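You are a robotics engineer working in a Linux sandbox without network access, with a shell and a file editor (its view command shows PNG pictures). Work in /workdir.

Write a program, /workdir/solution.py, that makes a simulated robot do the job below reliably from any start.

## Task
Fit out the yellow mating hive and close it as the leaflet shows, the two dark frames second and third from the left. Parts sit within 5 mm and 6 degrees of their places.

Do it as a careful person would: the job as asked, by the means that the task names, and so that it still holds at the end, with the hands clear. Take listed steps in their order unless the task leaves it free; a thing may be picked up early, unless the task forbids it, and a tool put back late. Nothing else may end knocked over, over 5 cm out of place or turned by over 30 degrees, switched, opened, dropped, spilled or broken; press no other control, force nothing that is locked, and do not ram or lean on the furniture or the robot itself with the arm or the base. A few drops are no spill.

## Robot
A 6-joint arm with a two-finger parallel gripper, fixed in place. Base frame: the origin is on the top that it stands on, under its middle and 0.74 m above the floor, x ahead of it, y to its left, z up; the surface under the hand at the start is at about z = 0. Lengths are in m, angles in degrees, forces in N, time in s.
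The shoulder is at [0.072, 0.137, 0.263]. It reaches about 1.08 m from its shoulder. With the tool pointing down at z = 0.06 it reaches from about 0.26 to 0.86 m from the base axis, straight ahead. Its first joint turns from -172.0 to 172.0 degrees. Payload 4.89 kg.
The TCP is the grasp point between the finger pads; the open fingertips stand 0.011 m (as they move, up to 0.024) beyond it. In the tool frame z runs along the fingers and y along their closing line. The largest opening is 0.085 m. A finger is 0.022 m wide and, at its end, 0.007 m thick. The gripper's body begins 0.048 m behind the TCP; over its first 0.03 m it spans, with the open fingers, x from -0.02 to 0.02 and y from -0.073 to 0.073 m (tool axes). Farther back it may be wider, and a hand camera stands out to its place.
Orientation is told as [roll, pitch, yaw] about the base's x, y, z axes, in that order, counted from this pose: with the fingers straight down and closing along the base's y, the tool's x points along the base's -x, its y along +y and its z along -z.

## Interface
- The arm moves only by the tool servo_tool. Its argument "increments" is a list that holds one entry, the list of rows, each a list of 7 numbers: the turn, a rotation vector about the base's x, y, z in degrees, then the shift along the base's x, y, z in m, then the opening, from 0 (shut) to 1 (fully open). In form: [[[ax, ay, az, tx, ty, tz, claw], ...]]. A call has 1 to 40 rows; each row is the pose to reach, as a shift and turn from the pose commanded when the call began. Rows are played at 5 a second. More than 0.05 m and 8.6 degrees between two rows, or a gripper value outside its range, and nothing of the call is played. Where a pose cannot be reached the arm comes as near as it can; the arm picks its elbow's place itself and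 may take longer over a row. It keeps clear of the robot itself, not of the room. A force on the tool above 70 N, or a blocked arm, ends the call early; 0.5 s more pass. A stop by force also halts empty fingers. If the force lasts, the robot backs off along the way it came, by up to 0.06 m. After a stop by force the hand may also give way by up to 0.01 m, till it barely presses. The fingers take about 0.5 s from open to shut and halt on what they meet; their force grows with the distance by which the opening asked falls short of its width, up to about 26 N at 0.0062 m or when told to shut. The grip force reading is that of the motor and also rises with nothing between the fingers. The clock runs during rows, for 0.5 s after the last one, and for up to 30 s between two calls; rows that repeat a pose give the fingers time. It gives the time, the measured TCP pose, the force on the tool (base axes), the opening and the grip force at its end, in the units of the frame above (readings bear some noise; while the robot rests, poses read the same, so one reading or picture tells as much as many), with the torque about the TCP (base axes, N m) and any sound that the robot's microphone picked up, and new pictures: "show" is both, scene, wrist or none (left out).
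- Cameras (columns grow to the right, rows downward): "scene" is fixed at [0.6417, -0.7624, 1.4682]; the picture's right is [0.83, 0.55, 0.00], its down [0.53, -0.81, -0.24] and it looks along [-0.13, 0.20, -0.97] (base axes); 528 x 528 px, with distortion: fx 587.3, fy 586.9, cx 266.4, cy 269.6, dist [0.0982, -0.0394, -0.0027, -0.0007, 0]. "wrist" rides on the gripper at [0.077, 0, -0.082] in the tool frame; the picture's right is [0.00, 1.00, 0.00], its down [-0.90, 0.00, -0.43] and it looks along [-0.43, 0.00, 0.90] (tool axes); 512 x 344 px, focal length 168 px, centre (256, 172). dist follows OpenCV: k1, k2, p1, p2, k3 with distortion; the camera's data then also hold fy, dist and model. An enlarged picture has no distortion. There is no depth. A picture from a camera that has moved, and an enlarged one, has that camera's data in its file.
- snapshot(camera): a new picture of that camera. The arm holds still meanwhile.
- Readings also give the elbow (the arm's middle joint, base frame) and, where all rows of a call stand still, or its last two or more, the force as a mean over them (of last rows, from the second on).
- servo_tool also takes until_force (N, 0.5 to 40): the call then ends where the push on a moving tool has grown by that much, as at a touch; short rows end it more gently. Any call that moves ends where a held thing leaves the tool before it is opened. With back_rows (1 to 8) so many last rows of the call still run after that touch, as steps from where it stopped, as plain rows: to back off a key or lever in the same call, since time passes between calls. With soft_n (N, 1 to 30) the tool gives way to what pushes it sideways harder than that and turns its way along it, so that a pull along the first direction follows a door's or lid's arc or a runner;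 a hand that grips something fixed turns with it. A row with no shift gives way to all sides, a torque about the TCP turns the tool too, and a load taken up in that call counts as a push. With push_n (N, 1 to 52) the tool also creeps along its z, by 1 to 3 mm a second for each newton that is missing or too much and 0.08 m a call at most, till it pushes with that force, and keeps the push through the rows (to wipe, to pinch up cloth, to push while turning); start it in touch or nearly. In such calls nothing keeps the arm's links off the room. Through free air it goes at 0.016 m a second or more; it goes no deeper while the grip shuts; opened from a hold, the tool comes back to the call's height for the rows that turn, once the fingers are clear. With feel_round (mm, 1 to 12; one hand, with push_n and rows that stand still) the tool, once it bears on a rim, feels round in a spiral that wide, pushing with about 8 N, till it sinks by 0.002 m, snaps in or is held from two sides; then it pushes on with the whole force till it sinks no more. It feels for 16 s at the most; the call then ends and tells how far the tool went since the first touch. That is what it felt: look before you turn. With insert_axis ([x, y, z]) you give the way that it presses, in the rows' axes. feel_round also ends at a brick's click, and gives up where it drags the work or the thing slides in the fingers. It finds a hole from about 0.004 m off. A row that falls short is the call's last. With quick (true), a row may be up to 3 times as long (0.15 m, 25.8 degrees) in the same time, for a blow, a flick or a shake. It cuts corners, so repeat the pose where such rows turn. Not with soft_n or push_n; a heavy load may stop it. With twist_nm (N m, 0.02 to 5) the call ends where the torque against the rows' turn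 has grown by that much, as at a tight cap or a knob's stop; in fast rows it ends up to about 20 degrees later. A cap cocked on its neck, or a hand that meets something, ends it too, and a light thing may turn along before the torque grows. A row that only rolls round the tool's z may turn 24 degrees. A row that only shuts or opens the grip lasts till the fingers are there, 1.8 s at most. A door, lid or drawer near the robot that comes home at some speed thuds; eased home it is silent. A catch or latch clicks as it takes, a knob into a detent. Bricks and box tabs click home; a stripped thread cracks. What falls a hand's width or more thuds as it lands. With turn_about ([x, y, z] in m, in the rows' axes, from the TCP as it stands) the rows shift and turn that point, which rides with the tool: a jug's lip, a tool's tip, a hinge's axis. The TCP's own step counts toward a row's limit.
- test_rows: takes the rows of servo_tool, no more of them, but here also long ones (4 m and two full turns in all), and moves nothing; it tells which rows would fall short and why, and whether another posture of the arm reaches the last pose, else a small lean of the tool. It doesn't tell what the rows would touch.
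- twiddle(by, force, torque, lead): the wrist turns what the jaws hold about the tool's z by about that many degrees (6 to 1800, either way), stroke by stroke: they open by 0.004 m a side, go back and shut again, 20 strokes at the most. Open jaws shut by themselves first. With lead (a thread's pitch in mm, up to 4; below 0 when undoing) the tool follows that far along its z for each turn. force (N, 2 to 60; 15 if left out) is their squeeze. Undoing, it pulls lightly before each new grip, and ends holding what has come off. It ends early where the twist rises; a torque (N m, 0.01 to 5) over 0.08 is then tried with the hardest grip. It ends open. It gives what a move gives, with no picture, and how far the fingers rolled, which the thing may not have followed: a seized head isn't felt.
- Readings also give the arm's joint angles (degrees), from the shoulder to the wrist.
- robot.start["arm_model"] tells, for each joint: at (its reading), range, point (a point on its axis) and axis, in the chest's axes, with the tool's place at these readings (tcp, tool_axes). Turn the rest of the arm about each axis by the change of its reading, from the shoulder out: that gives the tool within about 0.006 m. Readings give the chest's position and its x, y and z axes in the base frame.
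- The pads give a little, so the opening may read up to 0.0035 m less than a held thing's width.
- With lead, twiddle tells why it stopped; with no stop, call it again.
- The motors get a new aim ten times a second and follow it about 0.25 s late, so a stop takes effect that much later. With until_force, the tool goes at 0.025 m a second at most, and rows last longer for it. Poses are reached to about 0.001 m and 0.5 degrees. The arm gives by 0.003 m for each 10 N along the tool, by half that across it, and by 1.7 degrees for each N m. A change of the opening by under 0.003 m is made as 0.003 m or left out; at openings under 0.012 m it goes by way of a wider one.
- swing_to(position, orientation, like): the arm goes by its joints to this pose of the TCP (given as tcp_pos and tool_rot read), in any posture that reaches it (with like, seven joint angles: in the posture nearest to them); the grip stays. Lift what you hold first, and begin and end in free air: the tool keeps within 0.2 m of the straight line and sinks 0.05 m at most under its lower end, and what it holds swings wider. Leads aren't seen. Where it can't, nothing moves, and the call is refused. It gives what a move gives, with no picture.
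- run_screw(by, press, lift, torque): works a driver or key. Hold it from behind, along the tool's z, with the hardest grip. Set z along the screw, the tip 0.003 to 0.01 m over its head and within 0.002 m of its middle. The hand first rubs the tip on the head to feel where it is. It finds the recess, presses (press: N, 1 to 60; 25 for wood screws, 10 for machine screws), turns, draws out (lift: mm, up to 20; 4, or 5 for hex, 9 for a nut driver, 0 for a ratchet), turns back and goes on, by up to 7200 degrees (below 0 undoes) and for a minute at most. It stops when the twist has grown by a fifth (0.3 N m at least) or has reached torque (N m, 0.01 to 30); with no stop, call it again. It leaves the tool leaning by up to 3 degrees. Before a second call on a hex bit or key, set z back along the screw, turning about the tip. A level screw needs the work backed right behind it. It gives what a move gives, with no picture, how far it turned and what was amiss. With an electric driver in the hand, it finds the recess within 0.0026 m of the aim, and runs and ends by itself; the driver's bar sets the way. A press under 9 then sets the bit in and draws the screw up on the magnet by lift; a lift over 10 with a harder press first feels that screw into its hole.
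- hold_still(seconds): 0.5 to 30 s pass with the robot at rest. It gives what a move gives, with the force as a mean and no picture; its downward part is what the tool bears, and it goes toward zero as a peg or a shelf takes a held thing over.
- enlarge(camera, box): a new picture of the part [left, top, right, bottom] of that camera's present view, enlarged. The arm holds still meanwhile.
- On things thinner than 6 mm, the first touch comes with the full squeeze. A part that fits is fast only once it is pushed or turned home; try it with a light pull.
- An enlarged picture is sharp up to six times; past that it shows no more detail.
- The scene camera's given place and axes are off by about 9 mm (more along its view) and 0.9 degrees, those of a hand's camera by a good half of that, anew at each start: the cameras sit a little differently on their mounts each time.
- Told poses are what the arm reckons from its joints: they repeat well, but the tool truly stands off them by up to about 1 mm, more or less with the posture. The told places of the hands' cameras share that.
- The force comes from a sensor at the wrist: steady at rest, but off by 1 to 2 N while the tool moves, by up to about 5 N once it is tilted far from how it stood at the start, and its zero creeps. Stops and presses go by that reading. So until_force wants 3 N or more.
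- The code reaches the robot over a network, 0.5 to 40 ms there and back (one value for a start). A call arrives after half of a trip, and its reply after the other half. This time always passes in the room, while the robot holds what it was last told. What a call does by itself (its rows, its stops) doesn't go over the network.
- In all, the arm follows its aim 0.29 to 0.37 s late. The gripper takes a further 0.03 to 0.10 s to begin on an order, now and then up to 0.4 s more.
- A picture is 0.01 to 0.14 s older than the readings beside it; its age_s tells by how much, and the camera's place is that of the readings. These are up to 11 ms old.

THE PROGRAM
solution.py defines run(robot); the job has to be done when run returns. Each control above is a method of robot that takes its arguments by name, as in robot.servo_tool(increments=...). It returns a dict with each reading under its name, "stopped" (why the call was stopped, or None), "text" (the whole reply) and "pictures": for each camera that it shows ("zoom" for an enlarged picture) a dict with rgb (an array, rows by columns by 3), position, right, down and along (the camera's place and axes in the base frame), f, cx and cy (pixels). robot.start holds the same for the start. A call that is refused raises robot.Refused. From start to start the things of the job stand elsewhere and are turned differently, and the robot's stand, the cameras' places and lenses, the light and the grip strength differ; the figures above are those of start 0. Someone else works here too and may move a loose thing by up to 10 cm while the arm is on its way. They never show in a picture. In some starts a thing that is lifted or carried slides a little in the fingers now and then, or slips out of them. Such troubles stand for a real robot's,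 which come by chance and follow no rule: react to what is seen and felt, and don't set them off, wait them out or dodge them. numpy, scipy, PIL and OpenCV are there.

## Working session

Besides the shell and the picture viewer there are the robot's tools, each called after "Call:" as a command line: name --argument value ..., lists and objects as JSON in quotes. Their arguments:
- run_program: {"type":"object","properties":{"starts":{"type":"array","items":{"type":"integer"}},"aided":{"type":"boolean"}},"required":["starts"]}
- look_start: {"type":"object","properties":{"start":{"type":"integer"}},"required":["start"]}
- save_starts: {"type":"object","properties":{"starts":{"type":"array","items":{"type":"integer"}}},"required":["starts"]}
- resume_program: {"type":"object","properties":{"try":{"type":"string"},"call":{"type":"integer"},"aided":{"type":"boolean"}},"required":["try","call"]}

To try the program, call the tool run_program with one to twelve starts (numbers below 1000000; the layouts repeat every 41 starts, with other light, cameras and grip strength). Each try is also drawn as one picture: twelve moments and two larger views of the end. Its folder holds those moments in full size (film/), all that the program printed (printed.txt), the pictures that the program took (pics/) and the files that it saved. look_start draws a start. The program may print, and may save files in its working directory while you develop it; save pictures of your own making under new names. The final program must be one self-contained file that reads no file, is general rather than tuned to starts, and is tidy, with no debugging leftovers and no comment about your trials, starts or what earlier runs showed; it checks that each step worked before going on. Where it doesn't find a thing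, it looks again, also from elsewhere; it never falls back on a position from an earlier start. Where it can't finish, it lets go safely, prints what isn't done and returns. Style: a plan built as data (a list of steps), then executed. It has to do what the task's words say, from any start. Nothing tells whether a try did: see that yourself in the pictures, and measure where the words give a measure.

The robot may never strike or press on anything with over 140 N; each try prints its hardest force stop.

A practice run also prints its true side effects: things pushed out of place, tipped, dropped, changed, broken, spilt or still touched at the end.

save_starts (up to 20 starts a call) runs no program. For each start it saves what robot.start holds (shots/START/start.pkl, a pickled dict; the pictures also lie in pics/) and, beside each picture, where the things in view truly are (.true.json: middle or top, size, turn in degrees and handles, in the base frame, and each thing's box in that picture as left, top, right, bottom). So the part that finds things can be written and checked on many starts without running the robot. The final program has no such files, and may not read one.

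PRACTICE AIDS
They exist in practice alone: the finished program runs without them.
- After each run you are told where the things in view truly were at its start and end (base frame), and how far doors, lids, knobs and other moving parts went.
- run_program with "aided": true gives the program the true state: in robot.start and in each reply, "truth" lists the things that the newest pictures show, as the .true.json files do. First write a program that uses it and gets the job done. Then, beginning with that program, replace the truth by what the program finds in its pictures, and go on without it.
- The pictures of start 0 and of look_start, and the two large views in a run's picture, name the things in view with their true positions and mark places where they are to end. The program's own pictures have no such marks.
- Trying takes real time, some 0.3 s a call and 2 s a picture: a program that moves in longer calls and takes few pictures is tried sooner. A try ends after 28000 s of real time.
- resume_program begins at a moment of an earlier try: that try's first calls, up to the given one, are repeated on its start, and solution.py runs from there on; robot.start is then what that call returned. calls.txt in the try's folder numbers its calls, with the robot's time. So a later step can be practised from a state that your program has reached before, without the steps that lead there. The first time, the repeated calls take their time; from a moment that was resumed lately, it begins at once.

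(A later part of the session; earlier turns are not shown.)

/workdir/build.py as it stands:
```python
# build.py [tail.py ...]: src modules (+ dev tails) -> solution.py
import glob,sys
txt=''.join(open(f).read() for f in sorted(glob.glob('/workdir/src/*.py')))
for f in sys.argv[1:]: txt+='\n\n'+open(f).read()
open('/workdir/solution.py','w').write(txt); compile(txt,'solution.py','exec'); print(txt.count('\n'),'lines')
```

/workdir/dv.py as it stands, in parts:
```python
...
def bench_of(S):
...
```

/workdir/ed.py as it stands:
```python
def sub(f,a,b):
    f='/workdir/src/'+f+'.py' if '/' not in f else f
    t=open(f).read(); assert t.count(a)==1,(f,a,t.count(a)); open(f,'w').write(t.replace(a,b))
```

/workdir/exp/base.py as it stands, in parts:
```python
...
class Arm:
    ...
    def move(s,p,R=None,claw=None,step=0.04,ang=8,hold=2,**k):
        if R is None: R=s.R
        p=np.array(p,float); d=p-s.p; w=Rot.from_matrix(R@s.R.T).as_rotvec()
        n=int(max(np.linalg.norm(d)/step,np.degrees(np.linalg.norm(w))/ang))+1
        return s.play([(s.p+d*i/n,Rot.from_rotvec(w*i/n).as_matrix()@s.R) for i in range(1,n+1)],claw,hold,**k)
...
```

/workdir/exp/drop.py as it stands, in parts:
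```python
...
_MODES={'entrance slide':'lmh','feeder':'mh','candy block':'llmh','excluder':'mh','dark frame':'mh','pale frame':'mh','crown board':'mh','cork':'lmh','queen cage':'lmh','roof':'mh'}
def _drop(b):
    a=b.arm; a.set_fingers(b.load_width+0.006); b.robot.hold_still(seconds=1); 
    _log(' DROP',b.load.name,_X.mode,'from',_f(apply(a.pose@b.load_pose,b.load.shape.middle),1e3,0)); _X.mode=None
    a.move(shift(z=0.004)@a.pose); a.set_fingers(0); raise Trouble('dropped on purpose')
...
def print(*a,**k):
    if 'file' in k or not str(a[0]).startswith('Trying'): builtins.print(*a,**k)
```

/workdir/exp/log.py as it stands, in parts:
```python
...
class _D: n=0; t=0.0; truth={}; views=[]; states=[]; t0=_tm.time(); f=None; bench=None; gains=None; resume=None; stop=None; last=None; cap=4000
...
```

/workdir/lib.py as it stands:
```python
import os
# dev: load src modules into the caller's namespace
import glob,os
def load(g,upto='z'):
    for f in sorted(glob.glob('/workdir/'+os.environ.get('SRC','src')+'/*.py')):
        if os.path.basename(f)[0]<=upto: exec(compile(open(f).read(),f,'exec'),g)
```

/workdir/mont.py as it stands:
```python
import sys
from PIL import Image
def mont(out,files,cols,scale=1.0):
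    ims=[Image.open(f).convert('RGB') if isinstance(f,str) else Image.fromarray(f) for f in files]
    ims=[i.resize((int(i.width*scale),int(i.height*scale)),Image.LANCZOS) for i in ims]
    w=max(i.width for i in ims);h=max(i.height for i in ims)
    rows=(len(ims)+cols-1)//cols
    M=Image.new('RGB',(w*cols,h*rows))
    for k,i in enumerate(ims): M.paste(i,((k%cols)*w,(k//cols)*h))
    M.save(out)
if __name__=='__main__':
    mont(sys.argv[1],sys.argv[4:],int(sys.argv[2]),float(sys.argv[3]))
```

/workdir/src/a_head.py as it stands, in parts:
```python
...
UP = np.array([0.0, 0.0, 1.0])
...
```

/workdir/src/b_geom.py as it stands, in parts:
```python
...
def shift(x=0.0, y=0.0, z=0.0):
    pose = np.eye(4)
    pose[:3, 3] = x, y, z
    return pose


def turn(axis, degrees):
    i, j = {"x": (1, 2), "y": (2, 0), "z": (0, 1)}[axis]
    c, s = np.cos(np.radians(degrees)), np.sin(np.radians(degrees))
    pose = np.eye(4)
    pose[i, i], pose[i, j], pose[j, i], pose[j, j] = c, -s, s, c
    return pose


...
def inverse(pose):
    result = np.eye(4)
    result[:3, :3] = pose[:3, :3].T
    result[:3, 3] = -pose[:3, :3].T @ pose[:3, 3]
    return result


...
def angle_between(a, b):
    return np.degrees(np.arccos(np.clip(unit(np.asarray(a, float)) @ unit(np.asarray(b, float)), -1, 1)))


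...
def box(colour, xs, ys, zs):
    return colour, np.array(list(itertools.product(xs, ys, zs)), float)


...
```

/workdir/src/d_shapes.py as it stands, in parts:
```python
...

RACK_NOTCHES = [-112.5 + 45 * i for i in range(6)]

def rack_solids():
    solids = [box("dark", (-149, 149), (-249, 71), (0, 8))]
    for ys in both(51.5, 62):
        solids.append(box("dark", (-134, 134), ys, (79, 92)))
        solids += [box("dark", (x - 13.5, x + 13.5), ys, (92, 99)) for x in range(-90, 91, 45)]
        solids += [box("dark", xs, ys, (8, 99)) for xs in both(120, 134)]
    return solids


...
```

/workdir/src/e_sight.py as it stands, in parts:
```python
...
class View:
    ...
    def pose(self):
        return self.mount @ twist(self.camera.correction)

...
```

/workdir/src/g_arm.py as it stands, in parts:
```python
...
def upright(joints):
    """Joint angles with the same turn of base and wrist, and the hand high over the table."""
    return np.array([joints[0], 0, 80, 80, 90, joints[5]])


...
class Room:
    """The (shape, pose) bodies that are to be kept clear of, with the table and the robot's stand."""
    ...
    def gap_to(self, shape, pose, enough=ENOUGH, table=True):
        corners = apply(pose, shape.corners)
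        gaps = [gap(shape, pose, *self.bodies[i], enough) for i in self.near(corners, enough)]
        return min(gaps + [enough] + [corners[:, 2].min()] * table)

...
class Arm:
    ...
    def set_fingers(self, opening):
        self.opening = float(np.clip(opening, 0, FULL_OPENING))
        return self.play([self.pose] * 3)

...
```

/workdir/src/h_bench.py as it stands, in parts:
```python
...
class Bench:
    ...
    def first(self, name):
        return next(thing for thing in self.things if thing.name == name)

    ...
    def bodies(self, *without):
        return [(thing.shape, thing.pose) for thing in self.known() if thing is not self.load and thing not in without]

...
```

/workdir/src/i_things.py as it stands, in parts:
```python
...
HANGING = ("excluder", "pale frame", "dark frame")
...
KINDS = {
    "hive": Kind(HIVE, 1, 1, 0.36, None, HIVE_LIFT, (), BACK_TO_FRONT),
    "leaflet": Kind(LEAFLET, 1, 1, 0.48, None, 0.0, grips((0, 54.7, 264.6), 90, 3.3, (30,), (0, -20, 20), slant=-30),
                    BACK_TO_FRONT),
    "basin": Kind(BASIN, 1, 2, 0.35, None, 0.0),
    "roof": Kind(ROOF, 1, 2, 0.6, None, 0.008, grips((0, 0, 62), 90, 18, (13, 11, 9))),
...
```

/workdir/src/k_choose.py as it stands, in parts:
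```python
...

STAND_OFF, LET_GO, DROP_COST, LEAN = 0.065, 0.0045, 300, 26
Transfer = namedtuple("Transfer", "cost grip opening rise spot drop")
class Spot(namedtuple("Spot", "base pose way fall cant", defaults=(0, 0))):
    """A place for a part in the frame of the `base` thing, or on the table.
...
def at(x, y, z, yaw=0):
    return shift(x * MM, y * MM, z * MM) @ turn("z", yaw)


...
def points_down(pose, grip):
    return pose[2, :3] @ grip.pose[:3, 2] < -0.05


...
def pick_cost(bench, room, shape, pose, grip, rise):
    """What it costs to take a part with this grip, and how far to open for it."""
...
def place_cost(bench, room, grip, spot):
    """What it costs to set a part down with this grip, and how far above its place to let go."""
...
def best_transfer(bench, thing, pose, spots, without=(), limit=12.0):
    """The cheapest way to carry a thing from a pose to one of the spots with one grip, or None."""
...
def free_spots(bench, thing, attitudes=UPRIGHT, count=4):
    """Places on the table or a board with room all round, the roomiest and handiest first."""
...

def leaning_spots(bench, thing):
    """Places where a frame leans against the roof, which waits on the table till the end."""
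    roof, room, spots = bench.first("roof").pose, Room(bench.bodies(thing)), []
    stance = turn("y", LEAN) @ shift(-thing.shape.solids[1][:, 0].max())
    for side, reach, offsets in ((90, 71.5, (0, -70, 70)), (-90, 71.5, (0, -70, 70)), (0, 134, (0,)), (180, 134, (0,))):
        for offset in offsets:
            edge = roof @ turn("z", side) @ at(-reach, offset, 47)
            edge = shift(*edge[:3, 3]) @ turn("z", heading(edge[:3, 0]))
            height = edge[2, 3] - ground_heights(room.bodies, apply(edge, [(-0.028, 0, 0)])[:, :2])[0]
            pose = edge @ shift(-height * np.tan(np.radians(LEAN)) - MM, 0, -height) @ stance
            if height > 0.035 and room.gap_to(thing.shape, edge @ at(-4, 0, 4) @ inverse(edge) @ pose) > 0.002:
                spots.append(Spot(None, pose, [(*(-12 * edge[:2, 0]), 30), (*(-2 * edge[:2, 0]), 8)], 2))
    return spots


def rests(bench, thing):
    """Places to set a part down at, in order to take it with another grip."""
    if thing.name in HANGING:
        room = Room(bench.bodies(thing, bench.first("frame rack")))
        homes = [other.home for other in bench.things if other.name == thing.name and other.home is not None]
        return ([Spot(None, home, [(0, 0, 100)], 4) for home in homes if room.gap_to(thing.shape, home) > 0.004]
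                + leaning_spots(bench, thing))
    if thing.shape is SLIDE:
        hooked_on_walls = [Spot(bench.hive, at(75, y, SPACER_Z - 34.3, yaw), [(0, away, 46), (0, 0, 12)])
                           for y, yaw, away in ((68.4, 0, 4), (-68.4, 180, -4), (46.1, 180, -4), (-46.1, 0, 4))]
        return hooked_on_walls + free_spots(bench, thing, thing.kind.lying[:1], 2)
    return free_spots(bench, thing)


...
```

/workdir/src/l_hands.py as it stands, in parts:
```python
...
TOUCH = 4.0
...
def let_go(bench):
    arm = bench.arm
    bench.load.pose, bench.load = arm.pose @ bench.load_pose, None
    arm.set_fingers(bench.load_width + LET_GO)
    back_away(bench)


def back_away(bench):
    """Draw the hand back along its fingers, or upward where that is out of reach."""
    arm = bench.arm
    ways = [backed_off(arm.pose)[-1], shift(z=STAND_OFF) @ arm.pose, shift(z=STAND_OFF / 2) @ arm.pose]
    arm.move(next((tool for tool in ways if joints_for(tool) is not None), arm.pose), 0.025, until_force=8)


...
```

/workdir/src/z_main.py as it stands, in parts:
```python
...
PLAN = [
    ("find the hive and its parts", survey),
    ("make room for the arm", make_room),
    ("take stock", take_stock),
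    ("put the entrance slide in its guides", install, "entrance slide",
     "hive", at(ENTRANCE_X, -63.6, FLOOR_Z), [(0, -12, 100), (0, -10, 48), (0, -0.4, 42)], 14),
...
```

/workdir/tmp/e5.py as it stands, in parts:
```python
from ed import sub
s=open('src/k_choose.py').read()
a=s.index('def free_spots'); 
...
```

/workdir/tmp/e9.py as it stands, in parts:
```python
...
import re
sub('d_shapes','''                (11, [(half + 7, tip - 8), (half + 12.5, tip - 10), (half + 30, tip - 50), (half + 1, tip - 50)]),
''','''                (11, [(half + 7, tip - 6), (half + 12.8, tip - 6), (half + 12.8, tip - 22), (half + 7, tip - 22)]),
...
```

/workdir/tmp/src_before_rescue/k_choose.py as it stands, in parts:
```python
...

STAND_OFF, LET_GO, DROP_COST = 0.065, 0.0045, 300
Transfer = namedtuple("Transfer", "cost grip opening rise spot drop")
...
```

View /workdir/tmp/a.png

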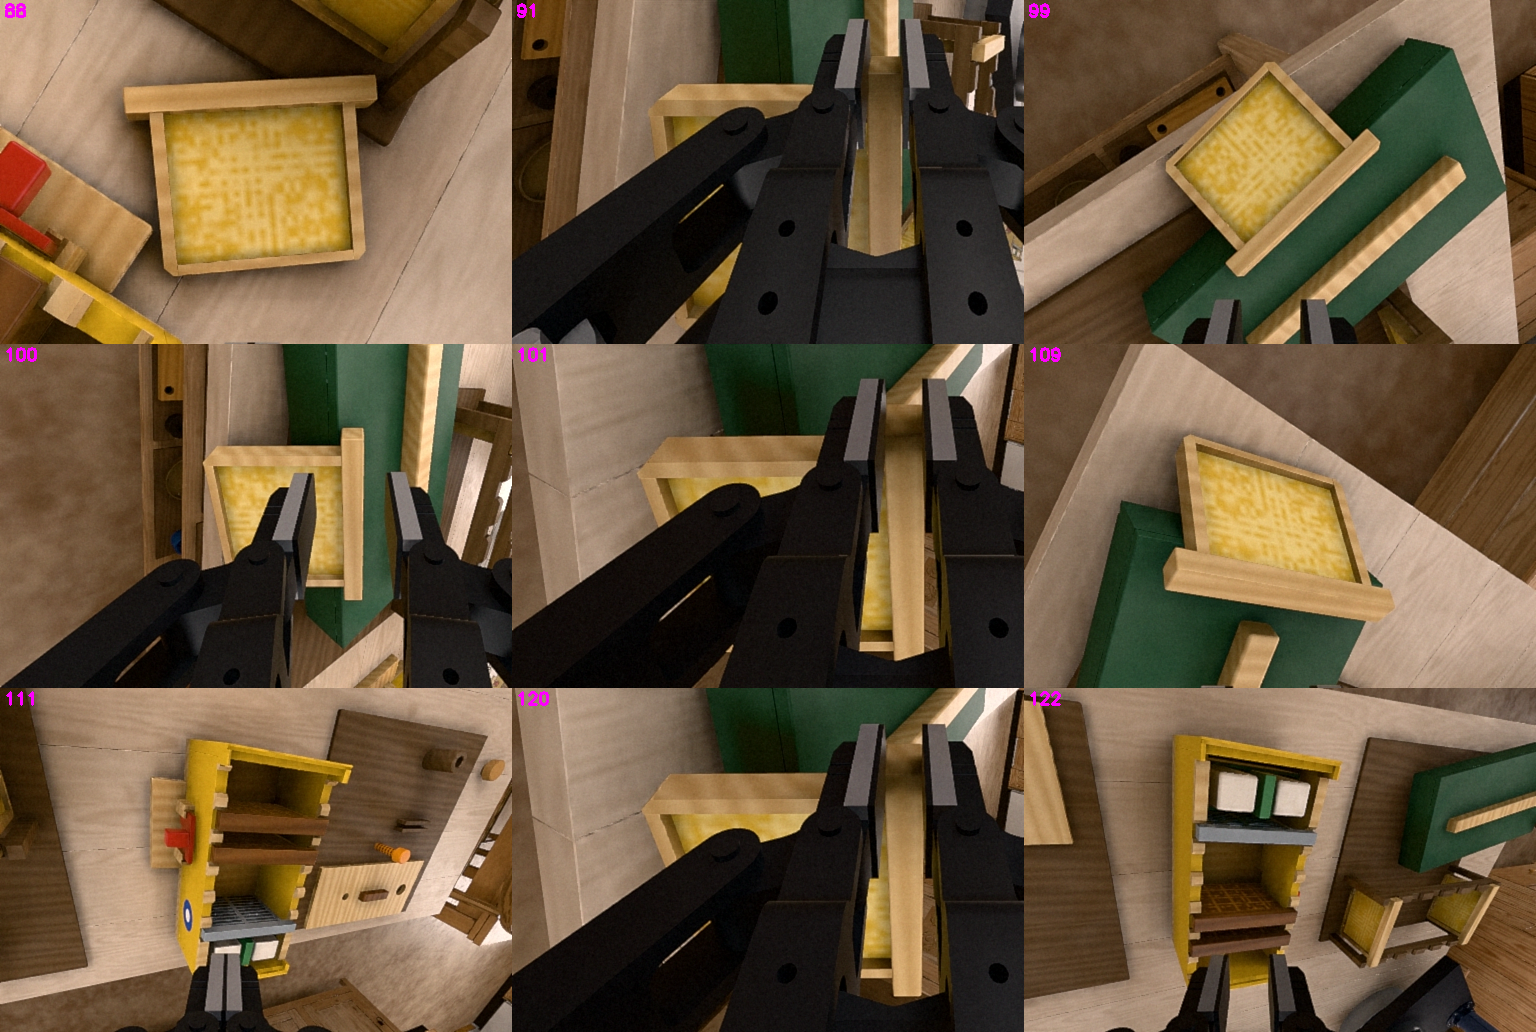

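```bash
cd /workdir && cp -r src tmp/src_039 && cat > tmp/e72.py <<'EOF'
from ed import sub
import re
s=open('src/k_choose.py').read()
a=s.index('def leaning_spots'); b=s.index('def rests')
s=s[:a]+'''def rack_spots(bench, thing):
    """Places where a frame, held aslant by a lug, is let go just over the rack's rails, so that it swings upright."""
    rack = bench.first("frame rack")
    room, spots = Room(bench.bodies(thing, rack)), []
    for tilt, notch, side in itertools.product((36, 24), RACK_NOTCHES, (0, 180)):
        poses = (rack.pose @ at(notch, 0, RAIL_Z + 22, side) @ at(aside, 0, 0) @ turn("y", tilt)
                 @ shift(*-thing.shape.cores[0]) for aside in (0, 10, 20))
        clear = (pose for pose in poses if room.gap_to(thing.shape, pose) > 0.004)
        spots += [Spot(None, pose, [100 * pose[:3, 2]], 12) for pose in itertools.islice(clear, 1)]
    return spots


'''+s[b:]
s=s.replace('+ leaning_spots(bench, thing))','+ rack_spots(bench, thing))').replace('STAND_OFF, LET_GO, DROP_COST, LEAN = 0.065, 0.0045, 300, 26','STAND_OFF, LET_GO, DROP_COST = 0.065, 0.0045, 300')
open('src/k_choose.py','w').write(s)
sub('d_shapes','RACK_NOTCHES = [-112.5 + 45 * i for i in range(6)]','RACK_NOTCHES, RAIL_Z = [-112.5 + 45 * i for i in range(6)], 92')
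sub('d_shapes','''        solids.append(box("dark", (-134, 134), ys, (79, 92)))
        solids += [box("dark", (x - 13.5, x + 13.5), ys, (92, 99)) for x in range(-90, 91, 45)]''','''        solids.append(box("dark", (-134, 134), ys, (79, RAIL_Z)))
        solids += [box("dark", (x - 13.5, x + 13.5), ys, (RAIL_Z, 99)) for x in range(-90, 91, 45)]''')
EOF
PYTHONPATH=. python tmp/e72.py; cat > t62.py <<'EOF'
# a frame lies flat somewhere: is there a way to the rack?
from dv import *
import dv
rng=np.random.default_rng(1)
for run in sys.argv[1:]:
    St=pickle.load(open(f'runs/{run}/log.pkl','rb'))[1]; out=[]
    for step in (8,9,11,13):
        S=[s for s in St if s['step']==step+1]
        S0=[s for s in St if s['step']==step]
        if not S: continue
        S0=dict(S0[0],gains=None); b=bench_of(S0); th=b.things[S[0]['called'][-1]]; th.spot=Spot(b.hive,*PLAN[step][4:])
        sp=free_spots(b,th,(turn('y',90),),3); th.pose=sp[rng.integers(len(sp))].goal
        t=time.time(); R=rack_spots(b,th); c=[]
        for r in R:
            tr=best_transfer(b,th,th.pose,[r],limit=14)
            if tr: c.append((round(tr.cost,1),round(angle_between(r.pose[:3,2],UP)),round(tr.drop*1e3)))
        out.append('%s %d/%d %s'%(th.name[:3],len(c),len(R),min(c) if c else '')); 
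    print(run,*out,sep=' | ',flush=True)
EOF
export OMP_NUM_THREADS=1; (timeout 560 python t62.py 039_start146 039_start123 039_start136 039_start137 > tmp/m1.txt 2>&1 & timeout 560 python t62.py 038_start100 038_start87 038_start90 039_start147 > tmp/m2.txt 2>&1; wait); sed 's/np.float64//g' tmp/m1.txt tmp/m2.txt
```

```text
039_start146 | exc 3/3 ((4.4), 36, 0) | dar 8/8 ((4.3), 36, 0)
039_start123 | exc 0/4  | dar 0/8  | pal 8/16 ((5.0), 36, 4) | pal 12/24 ((4.9), 36, 4)
039_start136 | exc 4/4 ((4.4), 36, 0) | dar 8/8 ((4.4), 36, 0) | pal 16/16 ((4.8), 36, 4) | pal 24/24 ((4.9), 36, 4)
039_start137 | exc 3/4 ((4.3), 36, 0) | dar 8/8 ((5.1), 36, 4) | pal 13/16 ((4.8), 36, 4) | pal 21/24 ((4.9), 36, 4)
038_start100 | exc 4/4 ((4.4), 36, 0) | dar 7/7 ((5.0), 36, 0) | pal 15/16 ((4.9), 36, 4) | pal 24/24 ((4.5), 36, 2)
038_start87 | exc 2/3 ((4.4), 36, 0) | dar 8/8 ((5.2), 36, 4) | pal 16/16 ((4.9), 36, 4) | pal 23/24 ((4.8), 36, 4)
038_start90 | exc 1/3 ((7.9), 24, 6) | dar 4/8 ((5.2), 36, 4) | pal 8/16 ((5.0), 36, 0) | pal 12/24 ((5.0), 36, 4)
039_start147 | exc 4/4 ((4.2), 36, 0) | dar 0/8  | pal 16/16 ((4.8), 36, 4) | pal 24/24 ((4.9), 36, 4)
```

```bash
cd /workdir && cat > t63.py <<'EOF'
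from dv import *
import dv
rng=np.random.default_rng(1)
for run in sys.argv[1:]:
    St=pickle.load(open(f'runs/{run}/log.pkl','rb'))[1]
    for step in (8,9):
        S=[s for s in St if s['step']==step+1]; S0=[s for s in St if s['step']==step]
        S0=dict(S0[0],gains=None); b=bench_of(S0); th=b.things[S[0]['called'][-1]]; th.spot=Spot(b.hive,*PLAN[step][4:])
        sp=free_spots(b,th,(turn('y',90),),3); room=Room(b.bodies(th)); R=rack_spots(b,th)
        lug=[g for g in th.kind.grips if abs(g.pose[2,1])>0.9]
        print(run,th.name,'rack',b.first('frame rack').pose[:2,3],'place ok',[sum(place_cost(b,room,g,r)[0]<9 for g in lug if points_down(r.goal,g)) for r in R],'of',len(lug))
        res=[]
        for s in sp[::2]:
            th.pose=s.goal
            picks=sum(pick_cost(b,room,th.shape,th.pose,g,0.11)[0]<9 for g in lug if points_down(th.pose,g))
            tr=best_transfer(b,th,th.pose,R)
            res.append('%d:%s'%(picks,'%.1f'%tr.cost if tr else '-'))
        print('   ',*res,flush=True)
EOF
export OMP_NUM_THREADS=1; (timeout 560 python t63.py 039_start123 038_start90 > tmp/m1.txt 2>&1 & timeout 560 python t63.py 039_start147 039_start146 > tmp/m2.txt 2>&1; wait); sed 's/np.int64//g' tmp/m1.txt tmp/m2.txt
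```

```text
039_start123 excluder rack [ 0.147 -0.332] place ok [0, (28), 0, (12)] of 80
    18:4.4 14:4.7 20:4.3 18:4.3 14:4.5 12:4.4 13:4.3 22:4.3 0:- 0:- 2:- 0:-
039_start123 dark frame rack [ 0.147 -0.332] place ok [0, (28), 0, (36), 0, (26), 0, (16)] of 80
    18:5.3 14:5.2 18:5.1 16:5.1 12:5.3 10:5.2 11:5.1 20:5.1 0:- 0:- 0:- 0:-
038_start90 excluder rack [ 0.144 -0.331] place ok [0, 0, (10)] of 80
    18:7.5 22:7.5 18:7.4 17:7.4 18:7.5 16:7.5 20:7.4 18:8.1 6:- 9:7.3 1:7.4 10:7.5
038_start90 dark frame rack [ 0.144 -0.331] place ok [0, (24), 0, (34), 0, (22), 0, (32)] of 80
    18:5.3 20:5.2 16:5.1 17:5.1 18:5.3 16:5.2 18:5.1 16:5.1 6:5.3 8:5.2 1:5.0 8:5.2
039_start147 excluder rack [ 0.338 -0.135] place ok [(24), (24), (8), (12)] of 80
    17:4.3 21:4.4 20:4.3 23:4.2 15:4.4 15:4.3 16:4.3 5:4.3 12:4.4 2:5.5 10:4.3 16:4.3
039_start147 dark frame rack [ 0.338 -0.135] place ok [(24), (24), (24), (32), (8), (26), (20), (32)] of 80
    16:5.2 19:5.2 16:5.1 20:5.1 16:5.2 13:5.2 15:5.1 5:5.1 16:5.2 2:6.2 8:5.1 16:5.1
039_start146 excluder rack [ 0.334 -0.201] place ok [(20), (8), (10)] of 80
    21:4.4 9:4.9 12:4.5 17:4.9 21:4.4 9:4.9 19:4.3 8:5.0 14:4.5 15:4.9 14:4.7 7:4.3
039_start146 dark frame rack [ 0.334 -0.201] place ok [(26), (19), (28), (29), (8), (20), (20), (28)] of 80
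    19:5.2 9:5.2 10:5.2 17:5.1 19:5.2 8:5.2 18:5.1 8:5.1 12:5.2 12:5.2 14:5.1 6:5.1
```

```bash
cd /workdir && cat > tmp/e73.py <<'EOF'
from ed import sub
sub('l_hands','''def let_go(bench):
    arm = bench.arm
    bench.load.pose, bench.load = arm.pose @ bench.load_pose, None
    arm.set_fingers(bench.load_width + LET_GO)
    back_away(bench)
''','''def let_go(bench):
    """Open the fingers and draw back. A finger under a frame's lug first slides off its end, so as not to drag it."""
    arm, thing, tool = bench.arm, bench.load, inverse(bench.load_pose)
    thing.pose, bench.load = arm.pose @ bench.load_pose, None
    arm.set_fingers(bench.load_width + LET_GO)
    if thing.name in HANGING and abs(tool[2, 1]) > 0.9 and thing.pose[2, 2] > 0.5:
        arm.move(shift(*np.copysign(0.018, tool[1, 3]) * thing.pose[:3, 1]) @ arm.pose, 0.015, until_force=TOUCH)
    back_away(bench)
''')
EOF
PYTHONPATH=. python tmp/e73.py; cat > exp/drop2.py <<'EOF'
_P={n:float(n in HANGING) for n in KINDS}; _P['pale frame']=0.8
for _n in HANGING: _MODES[_n]='mmmmh'
_D.stop=14
EOF
grep -n "LEAN\b" src/*.py; awk 'length>120' src/*.py | wc -l; python build.py exp/log.py exp/drop.py exp/drop2.py
```

```text
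0
2120 lines
```

Call:
run_program --starts '[146,123,148,140,127,133]' --aided true

```text
start 146: the program ran to its end; ended at 384 s after 148 calls; force stops 0; side effects: none; picture: runs/040_start146/film.png
truly, at the start (base frame, m): mating hive body middle [0.637, -0.046, 0.059], turned -49.0 degrees; pale wax frame middle [0.254, -0.28, 0.06], turned 44.0 degrees; dark comb frame middle [0.382, -0.153, 0.06], turned 44.0 degrees; dark comb frame middle [0.286, -0.248, 0.06], turned 44.0 degrees; pale wax frame middle [0.35, -0.185, 0.06], turned 44.0 degrees; pale wax frame middle [0.414, -0.122, 0.06], turned 44.0 degrees; bee candy block middle [0.68, 0.198, 0.053], turned 14.0 degrees; bee candy block middle [0.85, 0.266, 0.053], turned 56.0 degrees; entrance slide middle [0.886, 0.221, 0.025], turned -54.0 degrees; hive feeder middle [0.742, 0.117, 0.056], turned -133.0 degrees; queen excluder middle [0.318, -0.216, 0.057], turned 44.0 degrees; crown board middle [0.913, 0.102, 0.019], turned 44.0 degrees; queen cage middle [0.844, 0.158, 0.037], turned 55.0 degrees; feed hole cork middle [0.906, 0.391, 0.011], turned 66.0 degrees; hive roof middle [0.391, -0.389, 0.039], turned -122.0 degrees; feeder board middle [0.845, 0.173, 0.027], turned 44.0 degrees
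truly, at the end (base frame, m): mating hive body middle [0.639, -0.048, 0.059], turned -49.0 degrees; pale wax frame middle [0.254, -0.28, 0.06], turned 44.0 degrees; dark comb frame middle [0.382, -0.153, 0.06], turned 44.0 degrees; dark comb frame middle [0.286, -0.248, 0.06], turned 44.0 degrees; pale wax frame middle [0.35, -0.185, 0.06], turned 44.0 degrees; pale wax frame middle [0.414, -0.122, 0.06], turned 44.0 degrees; bee candy block middle [0.692, -0.122, 0.063], turned -50.0 degrees; bee candy block middle [0.731, -0.088, 0.063], turned -50.0 degrees; entrance slide middle [0.571, -0.06, 0.039], turned -49.0 degrees; hive feeder middle [0.711, -0.104, 0.062], turned 130.0 degrees; queen excluder middle [0.695, -0.085, 0.11], turned -41.0 degrees; crown board middle [0.913, 0.102, 0.019], turned 44.0 degrees; queen cage middle [0.844, 0.158, 0.037], turned 55.0 degrees; feed hole cork middle [0.906, 0.391, 0.011], turned 66.0 degrees; hive roof middle [0.391, -0.389, 0.039], turned -122.0 degrees
Stopped: 'Bench' object has no attribute 'robot'. Not done: hang the excluder beside the feeder; hang a dark frame second from the left; hang a dark frame third from the left; hang a pale frame first from the left; hang a pale frame fourth from the left; hang a pale frame fifth from the left; lay the crown board on, its big hole over the feeder; put the cork in the big hole; hang the queen cage in the small hole; put the roof on.
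calls 148 pics 53 robot s 384 real s 761

start 123: the program ran to its end; ended at 448 s after 170 calls; force stops 0; side effects: none; picture: runs/040_start123/film.png
truly, at the start (base frame, m): mating hive body middle [0.46, -0.33, 0.059], turned 0.0 degrees; pale wax frame middle [0.035, -0.322, 0.06], turned -5.0 degrees; dark comb frame middle [0.215, -0.337, 0.06], turned -5.0 degrees; dark comb frame middle [0.08, -0.326, 0.06], turned -5.0 degrees; pale wax frame middle [0.17, -0.334, 0.06], turned -5.0 degrees; pale wax frame middle [0.26, -0.341, 0.06], turned -5.0 degrees; bee candy block middle [0.842, -0.551, 0.053], turned 50.0 degrees; bee candy block middle [0.85, -0.267, 0.053], turned 89.0 degrees; entrance slide middle [0.859, -0.48, 0.014], turned 33.0 degrees; hive feeder middle [0.665, -0.348, 0.056], turned -157.0 degrees; queen excluder middle [0.125, -0.33, 0.057], turned -5.0 degrees; crown board middle [0.643, -0.524, 0.019], turned -161.0 degrees; queen cage middle [0.745, -0.295, 0.037], turned 34.0 degrees; feed hole cork middle [0.915, -0.357, 0.019], turned 179.0 degrees; hive roof middle [0.132, -0.506, 0.039], turned -5.0 degrees; mating hive leaflet middle [0.421, 0.024, 0.133], turned -12.0 degrees
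truly, at the end (base frame, m): mating hive body middle [0.463, -0.33, 0.059], turned 0.0 degrees; pale wax frame middle [0.035, -0.322, 0.06], turned -5.0 degrees; dark comb frame middle [0.215, -0.337, 0.06], turned -5.0 degrees; dark comb frame middle [0.08, -0.326, 0.06], turned -5.0 degrees; pale wax frame middle [0.169, -0.334, 0.06], turned -5.0 degrees; pale wax frame middle [0.26, -0.341, 0.06], turned -5.0 degrees; bee candy block middle [0.552, -0.285, 0.063], turned 0.0 degrees; bee candy block middle [0.552, -0.336, 0.063], turned 0.0 degrees; entrance slide middle [0.427, -0.39, 0.039], turned 0.0 degrees; hive feeder middle [0.551, -0.311, 0.062], turned -180.0 degrees; queen excluder middle [0.182, -0.334, 0.114], turned -2.0 degrees; crown board middle [0.643, -0.524, 0.019], turned -161.0 degrees; queen cage middle [0.745, -0.295, 0.037], turned 34.0 degrees; feed hole cork middle [0.915, -0.357, 0.019], turned 179.0 degrees; hive roof middle [0.132, -0.506, 0.039], turned -5.0 degrees
Stopped: 'Bench' object has no attribute 'robot'. Not done: hang the excluder beside the feeder; hang a dark frame second from the left; hang a dark frame third from the left; hang a pale frame first from the left; hang a pale frame fourth from the left; hang a pale frame fifth from the left; lay the crown board on, its big hole over the feeder; put the cork in the big hole; hang the queen cage in the small hole; put the roof on.
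calls 170 pics 59 robot s 448 real s 851

start 148: the program ran to its end; ended at 443 s after 172 calls; force stops 0; side effects: none; picture: runs/040_start148/film.png
truly, at the start (base frame, m): mating hive body middle [0.564, 0.024, 0.059], turned -74.0 degrees; pale wax frame middle [0.253, -0.287, 0.06], turned 48.0 degrees; dark comb frame middle [0.374, -0.153, 0.06], turned 48.0 degrees; dark comb frame middle [0.283, -0.253, 0.06], turned 48.0 degrees; pale wax frame middle [0.343, -0.187, 0.06], turned 48.0 degrees; pale wax frame middle [0.404, -0.12, 0.06], turned 48.0 degrees; bee candy block middle [0.716, 0.248, 0.053], turned 113.0 degrees; bee candy block middle [0.824, 0.146, 0.053], turned -47.0 degrees; entrance slide middle [0.858, 0.206, 0.024], turned -131.0 degrees; hive feeder middle [0.729, 0.145, 0.056], turned -127.0 degrees; queen excluder middle [0.313, -0.22, 0.057], turned 48.0 degrees; crown board middle [0.914, 0.111, 0.019], turned 45.0 degrees; queen cage middle [0.761, 0.273, 0.037], turned 83.0 degrees; feed hole cork middle [0.921, 0.382, 0.011], turned 137.0 degrees; hive roof middle [0.458, -0.321, 0.039], turned 48.0 degrees; mating hive leaflet middle [0.336, 0.287, 0.133], turned 52.0 degrees
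truly, at the end (base frame, m): mating hive body middle [0.565, 0.022, 0.059], turned -74.0 degrees; pale wax frame middle [0.252, -0.287, 0.06], turned 48.0 degrees; dark comb frame middle [0.373, -0.154, 0.06], turned 48.0 degrees; dark comb frame middle [0.283, -0.254, 0.06], turned 48.0 degrees; pale wax frame middle [0.343, -0.187, 0.06], turned 48.0 degrees; pale wax frame middle [0.403, -0.12, 0.06], turned 48.0 degrees; bee candy block middle [0.583, -0.065, 0.063], turned 106.0 degrees; bee candy block middle [0.633, -0.05, 0.063], turned -74.0 degrees; entrance slide middle [0.498, 0.04, 0.038], turned -74.0 degrees; hive feeder middle [0.608, -0.057, 0.062], turned -75.0 degrees; queen excluder middle [0.652, -0.16, 0.047], turned 82.0 degrees; crown board middle [0.914, 0.111, 0.019], turned 45.0 degrees; queen cage middle [0.761, 0.273, 0.037], turned 83.0 degrees; feed hole cork middle [0.921, 0.382, 0.011], turned 137.0 degrees; hive roof middle [0.457, -0.321, 0.039], turned 48.0 degrees
Stopped: 'Bench' object has no attribute 'robot'. Not done: hang the excluder beside the feeder; hang a dark frame second from the left; hang a dark frame third from the left; hang a pale frame first from the left; hang a pale frame fourth from the left; hang a pale frame fifth from the left; lay the crown board on, its big hole over the feeder; put the cork in the big hole; hang the queen cage in the small hole; put the roof on.
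calls 172 pics 57 robot s 443 real s 866

start 140: the program ran to its end; ended at 494 s after 198 calls; force stops 0; side effects: none; picture: runs/040_start140/film.png
truly, at the start (base frame, m): mating hive body middle [0.595, -0.09, 0.059], turned 60.0 degrees; pale wax frame middle [0.22, -0.323, 0.06], turned 46.0 degrees; dark comb frame middle [0.345, -0.193, 0.06], turned 46.0 degrees; dark comb frame middle [0.251, -0.291, 0.06], turned 46.0 degrees; pale wax frame middle [0.314, -0.226, 0.06], turned 46.0 degrees; pale wax frame middle [0.376, -0.161, 0.06], turned 46.0 degrees; bee candy block middle [0.805, 0.129, 0.053], turned 141.0 degrees; bee candy block middle [0.805, 0.238, 0.053], turned 143.0 degrees; entrance slide middle [0.695, 0.201, 0.014], turned -86.0 degrees; hive feeder middle [0.651, 0.127, 0.056], turned -120.0 degrees; queen excluder middle [0.283, -0.258, 0.057], turned 46.0 degrees; crown board middle [0.879, 0.076, 0.019], turned 45.0 degrees; queen cage middle [0.777, 0.285, 0.037], turned 28.0 degrees; feed hole cork middle [0.753, 0.376, 0.011], turned -37.0 degrees; hive roof middle [0.424, -0.363, 0.039], turned 46.0 degrees; blue t-shirt middle [0.553, 0.587, 0.037], its own corners (two of the hem, then the upper outer ends) [[0.595, 0.607, 0.005], [0.559, 0.565, 0.005], [0.496, 0.504, 0.005], [0.548, 0.656, 0.005]], the middle of its top edge [0.53, 0.567, 0.061], 19% lying open
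truly, at the end (base frame, m): mating hive body middle [0.596, -0.087, 0.059], turned 59.0 degrees; pale wax frame middle [0.22, -0.323, 0.06], turned 46.0 degrees; dark comb frame middle [0.345, -0.193, 0.06], turned 46.0 degrees; dark comb frame middle [0.252, -0.29, 0.06], turned 46.0 degrees; pale wax frame middle [0.314, -0.225, 0.06], turned 46.0 degrees; pale wax frame middle [0.376, -0.16, 0.06], turned 46.0 degrees; bee candy block middle [0.648, -0.015, 0.063], turned 59.0 degrees; bee candy block middle [0.602, 0.013, 0.063], turned 58.0 degrees; entrance slide middle [0.63, -0.148, 0.038], turned 59.0 degrees; hive feeder middle [0.626, -0.002, 0.062], turned -121.0 degrees; queen excluder middle [0.544, -0.149, 0.108], turned 59.0 degrees; crown board middle [0.879, 0.076, 0.019], turned 45.0 degrees; queen cage middle [0.777, 0.285, 0.037], turned 28.0 degrees; feed hole cork middle [0.753, 0.376, 0.011], turned -37.0 degrees; hive roof middle [0.424, -0.363, 0.039], turned 46.0 degrees
Stopped: 'Bench' object has no attribute 'robot'. Not done: hang the excluder beside the feeder; hang a dark frame second from the left; hang a dark frame third from the left; hang a pale frame first from the left; hang a pale frame fourth from the left; hang a pale frame fifth from the left; lay the crown board on, its big hole over the feeder; put the cork in the big hole; hang the queen cage in the small hole; put the roof on.
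calls 198 pics 69 robot s 494 real s 922

start 127: the program ran to its end; ended at 420 s after 166 calls; force stops 0; side effects: none; picture: runs/040_start127/film.png
truly, at the start (base frame, m): mating hive body middle [0.633, -0.046, 0.059], turned 62.0 degrees; pale wax frame middle [0.24, -0.287, 0.06], turned 43.0 degrees; dark comb frame middle [0.373, -0.165, 0.06], turned 43.0 degrees; dark comb frame middle [0.273, -0.257, 0.06], turned 43.0 degrees; pale wax frame middle [0.339, -0.196, 0.06], turned 43.0 degrees; pale wax frame middle [0.406, -0.135, 0.06], turned 43.0 degrees; bee candy block middle [0.764, 0.26, 0.053], turned 23.0 degrees; bee candy block middle [0.788, 0.181, 0.053], turned 45.0 degrees; entrance slide middle [0.815, 0.3, 0.033], turned -41.0 degrees; hive feeder middle [0.713, 0.157, 0.056], turned 45.0 degrees; queen excluder middle [0.306, -0.226, 0.057], turned 43.0 degrees; crown board middle [0.921, 0.106, 0.019], turned 45.0 degrees; queen cage middle [0.809, 0.125, 0.037], turned 78.0 degrees; feed hole cork middle [0.733, 0.333, 0.011], turned -78.0 degrees; hive roof middle [0.441, -0.34, 0.039], turned 43.0 degrees; mating hive leaflet middle [0.321, 0.291, 0.133], turned 35.0 degrees
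truly, at the end (base frame, m): mating hive body middle [0.634, -0.043, 0.059], turned 62.0 degrees; pale wax frame middle [0.24, -0.287, 0.06], turned 43.0 degrees; dark comb frame middle [0.373, -0.165, 0.06], turned 43.0 degrees; dark comb frame middle [0.273, -0.257, 0.06], turned 43.0 degrees; pale wax frame middle [0.339, -0.196, 0.06], turned 43.0 degrees; pale wax frame middle [0.406, -0.135, 0.06], turned 43.0 degrees; bee candy block middle [0.635, 0.058, 0.063], turned 60.0 degrees; bee candy block middle [0.682, 0.032, 0.063], turned 61.0 degrees; entrance slide middle [0.67, -0.103, 0.038], turned 62.0 degrees; hive feeder middle [0.66, 0.044, 0.062], turned 61.0 degrees; queen excluder middle [0.646, 0.014, 0.117], turned 61.0 degrees; crown board middle [0.921, 0.106, 0.019], turned 45.0 degrees; queen cage middle [0.809, 0.125, 0.037], turned 78.0 degrees; feed hole cork middle [0.733, 0.333, 0.011], turned -78.0 degrees; hive roof middle [0.441, -0.34, 0.039], turned 43.0 degrees
Stopped: 'Bench' object has no attribute 'robot'. Not done: hang the excluder beside the feeder; hang a dark frame second from the left; hang a dark frame third from the left; hang a pale frame first from the left; hang a pale frame fourth from the left; hang a pale frame fifth from the left; lay the crown board on, its big hole over the feeder; put the cork in the big hole; hang the queen cage in the small hole; put the roof on.
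calls 166 pics 59 robot s 420 real s 821

start 133: the program ran to its end; ended at 425 s after 164 calls; force stops 0; side effects: none; picture: runs/040_start133/film.png
truly, at the start (base frame, m): mating hive body middle [0.615, -0.034, 0.059], turned 133.0 degrees; pale wax frame middle [0.253, -0.29, 0.06], turned 48.0 degrees; dark comb frame middle [0.373, -0.156, 0.06], turned 48.0 degrees; dark comb frame middle [0.283, -0.256, 0.06], turned 48.0 degrees; pale wax frame middle [0.343, -0.189, 0.06], turned 48.0 degrees; pale wax frame middle [0.403, -0.122, 0.06], turned 48.0 degrees; bee candy block middle [0.845, 0.272, 0.053], turned 152.0 degrees; bee candy block middle [0.782, 0.187, 0.053], turned 45.0 degrees; entrance slide middle [0.868, 0.221, 0.032], turned 45.0 degrees; hive feeder middle [0.666, 0.173, 0.056], turned 103.0 degrees; queen excluder middle [0.313, -0.223, 0.057], turned 48.0 degrees; crown board middle [0.939, 0.151, 0.019], turned -138.0 degrees; queen cage middle [0.767, 0.309, 0.037], turned -4.0 degrees; feed hole cork middle [0.844, 0.346, 0.019], turned 24.0 degrees; hive roof middle [0.458, -0.323, 0.039], turned 48.0 degrees; feeder board middle [0.845, 0.18, 0.027], turned 45.0 degrees
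truly, at the end (base frame, m): mating hive body middle [0.613, -0.033, 0.059], turned 133.0 degrees; pale wax frame middle [0.253, -0.29, 0.06], turned 48.0 degrees; dark comb frame middle [0.373, -0.156, 0.06], turned 48.0 degrees; dark comb frame middle [0.283, -0.256, 0.06], turned 48.0 degrees; pale wax frame middle [0.343, -0.189, 0.06], turned 48.0 degrees; pale wax frame middle [0.403, -0.122, 0.06], turned 48.0 degrees; bee candy block middle [0.558, 0.037, 0.063], turned 133.0 degrees; bee candy block middle [0.519, 0.0, 0.063], turned -47.0 degrees; hive feeder middle [0.539, 0.019, 0.062], turned 133.0 degrees; queen excluder middle [0.562, -0.004, 0.117], turned 133.0 degrees; crown board middle [0.939, 0.151, 0.019], turned -138.0 degrees; queen cage middle [0.767, 0.309, 0.037], turned -4.0 degrees; feed hole cork middle [0.844, 0.346, 0.019], turned 24.0 degrees; hive roof middle [0.458, -0.323, 0.039], turned 48.0 degrees
Stopped: 'Bench' object has no attribute 'robot'. Not done: hang the excluder beside the feeder; hang a dark frame second from the left; hang a dark frame third from the left; hang a pale frame first from the left; hang a pale frame fourth from the left; hang a pale frame fifth from the left; lay the crown board on, its big hole over the feeder; put the cork in the big hole; hang the queen cage in the small hole; put the roof on.
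calls 164 pics 59 robot s 425 real s 813
```

```bash
cd /workdir && sed -i 's/b\.robot\.hold_still/b.arm.robot.hold_still/' exp/drop.py && python build.py exp/log.py exp/drop.py exp/drop2.py
```

```text
2120 lines
```

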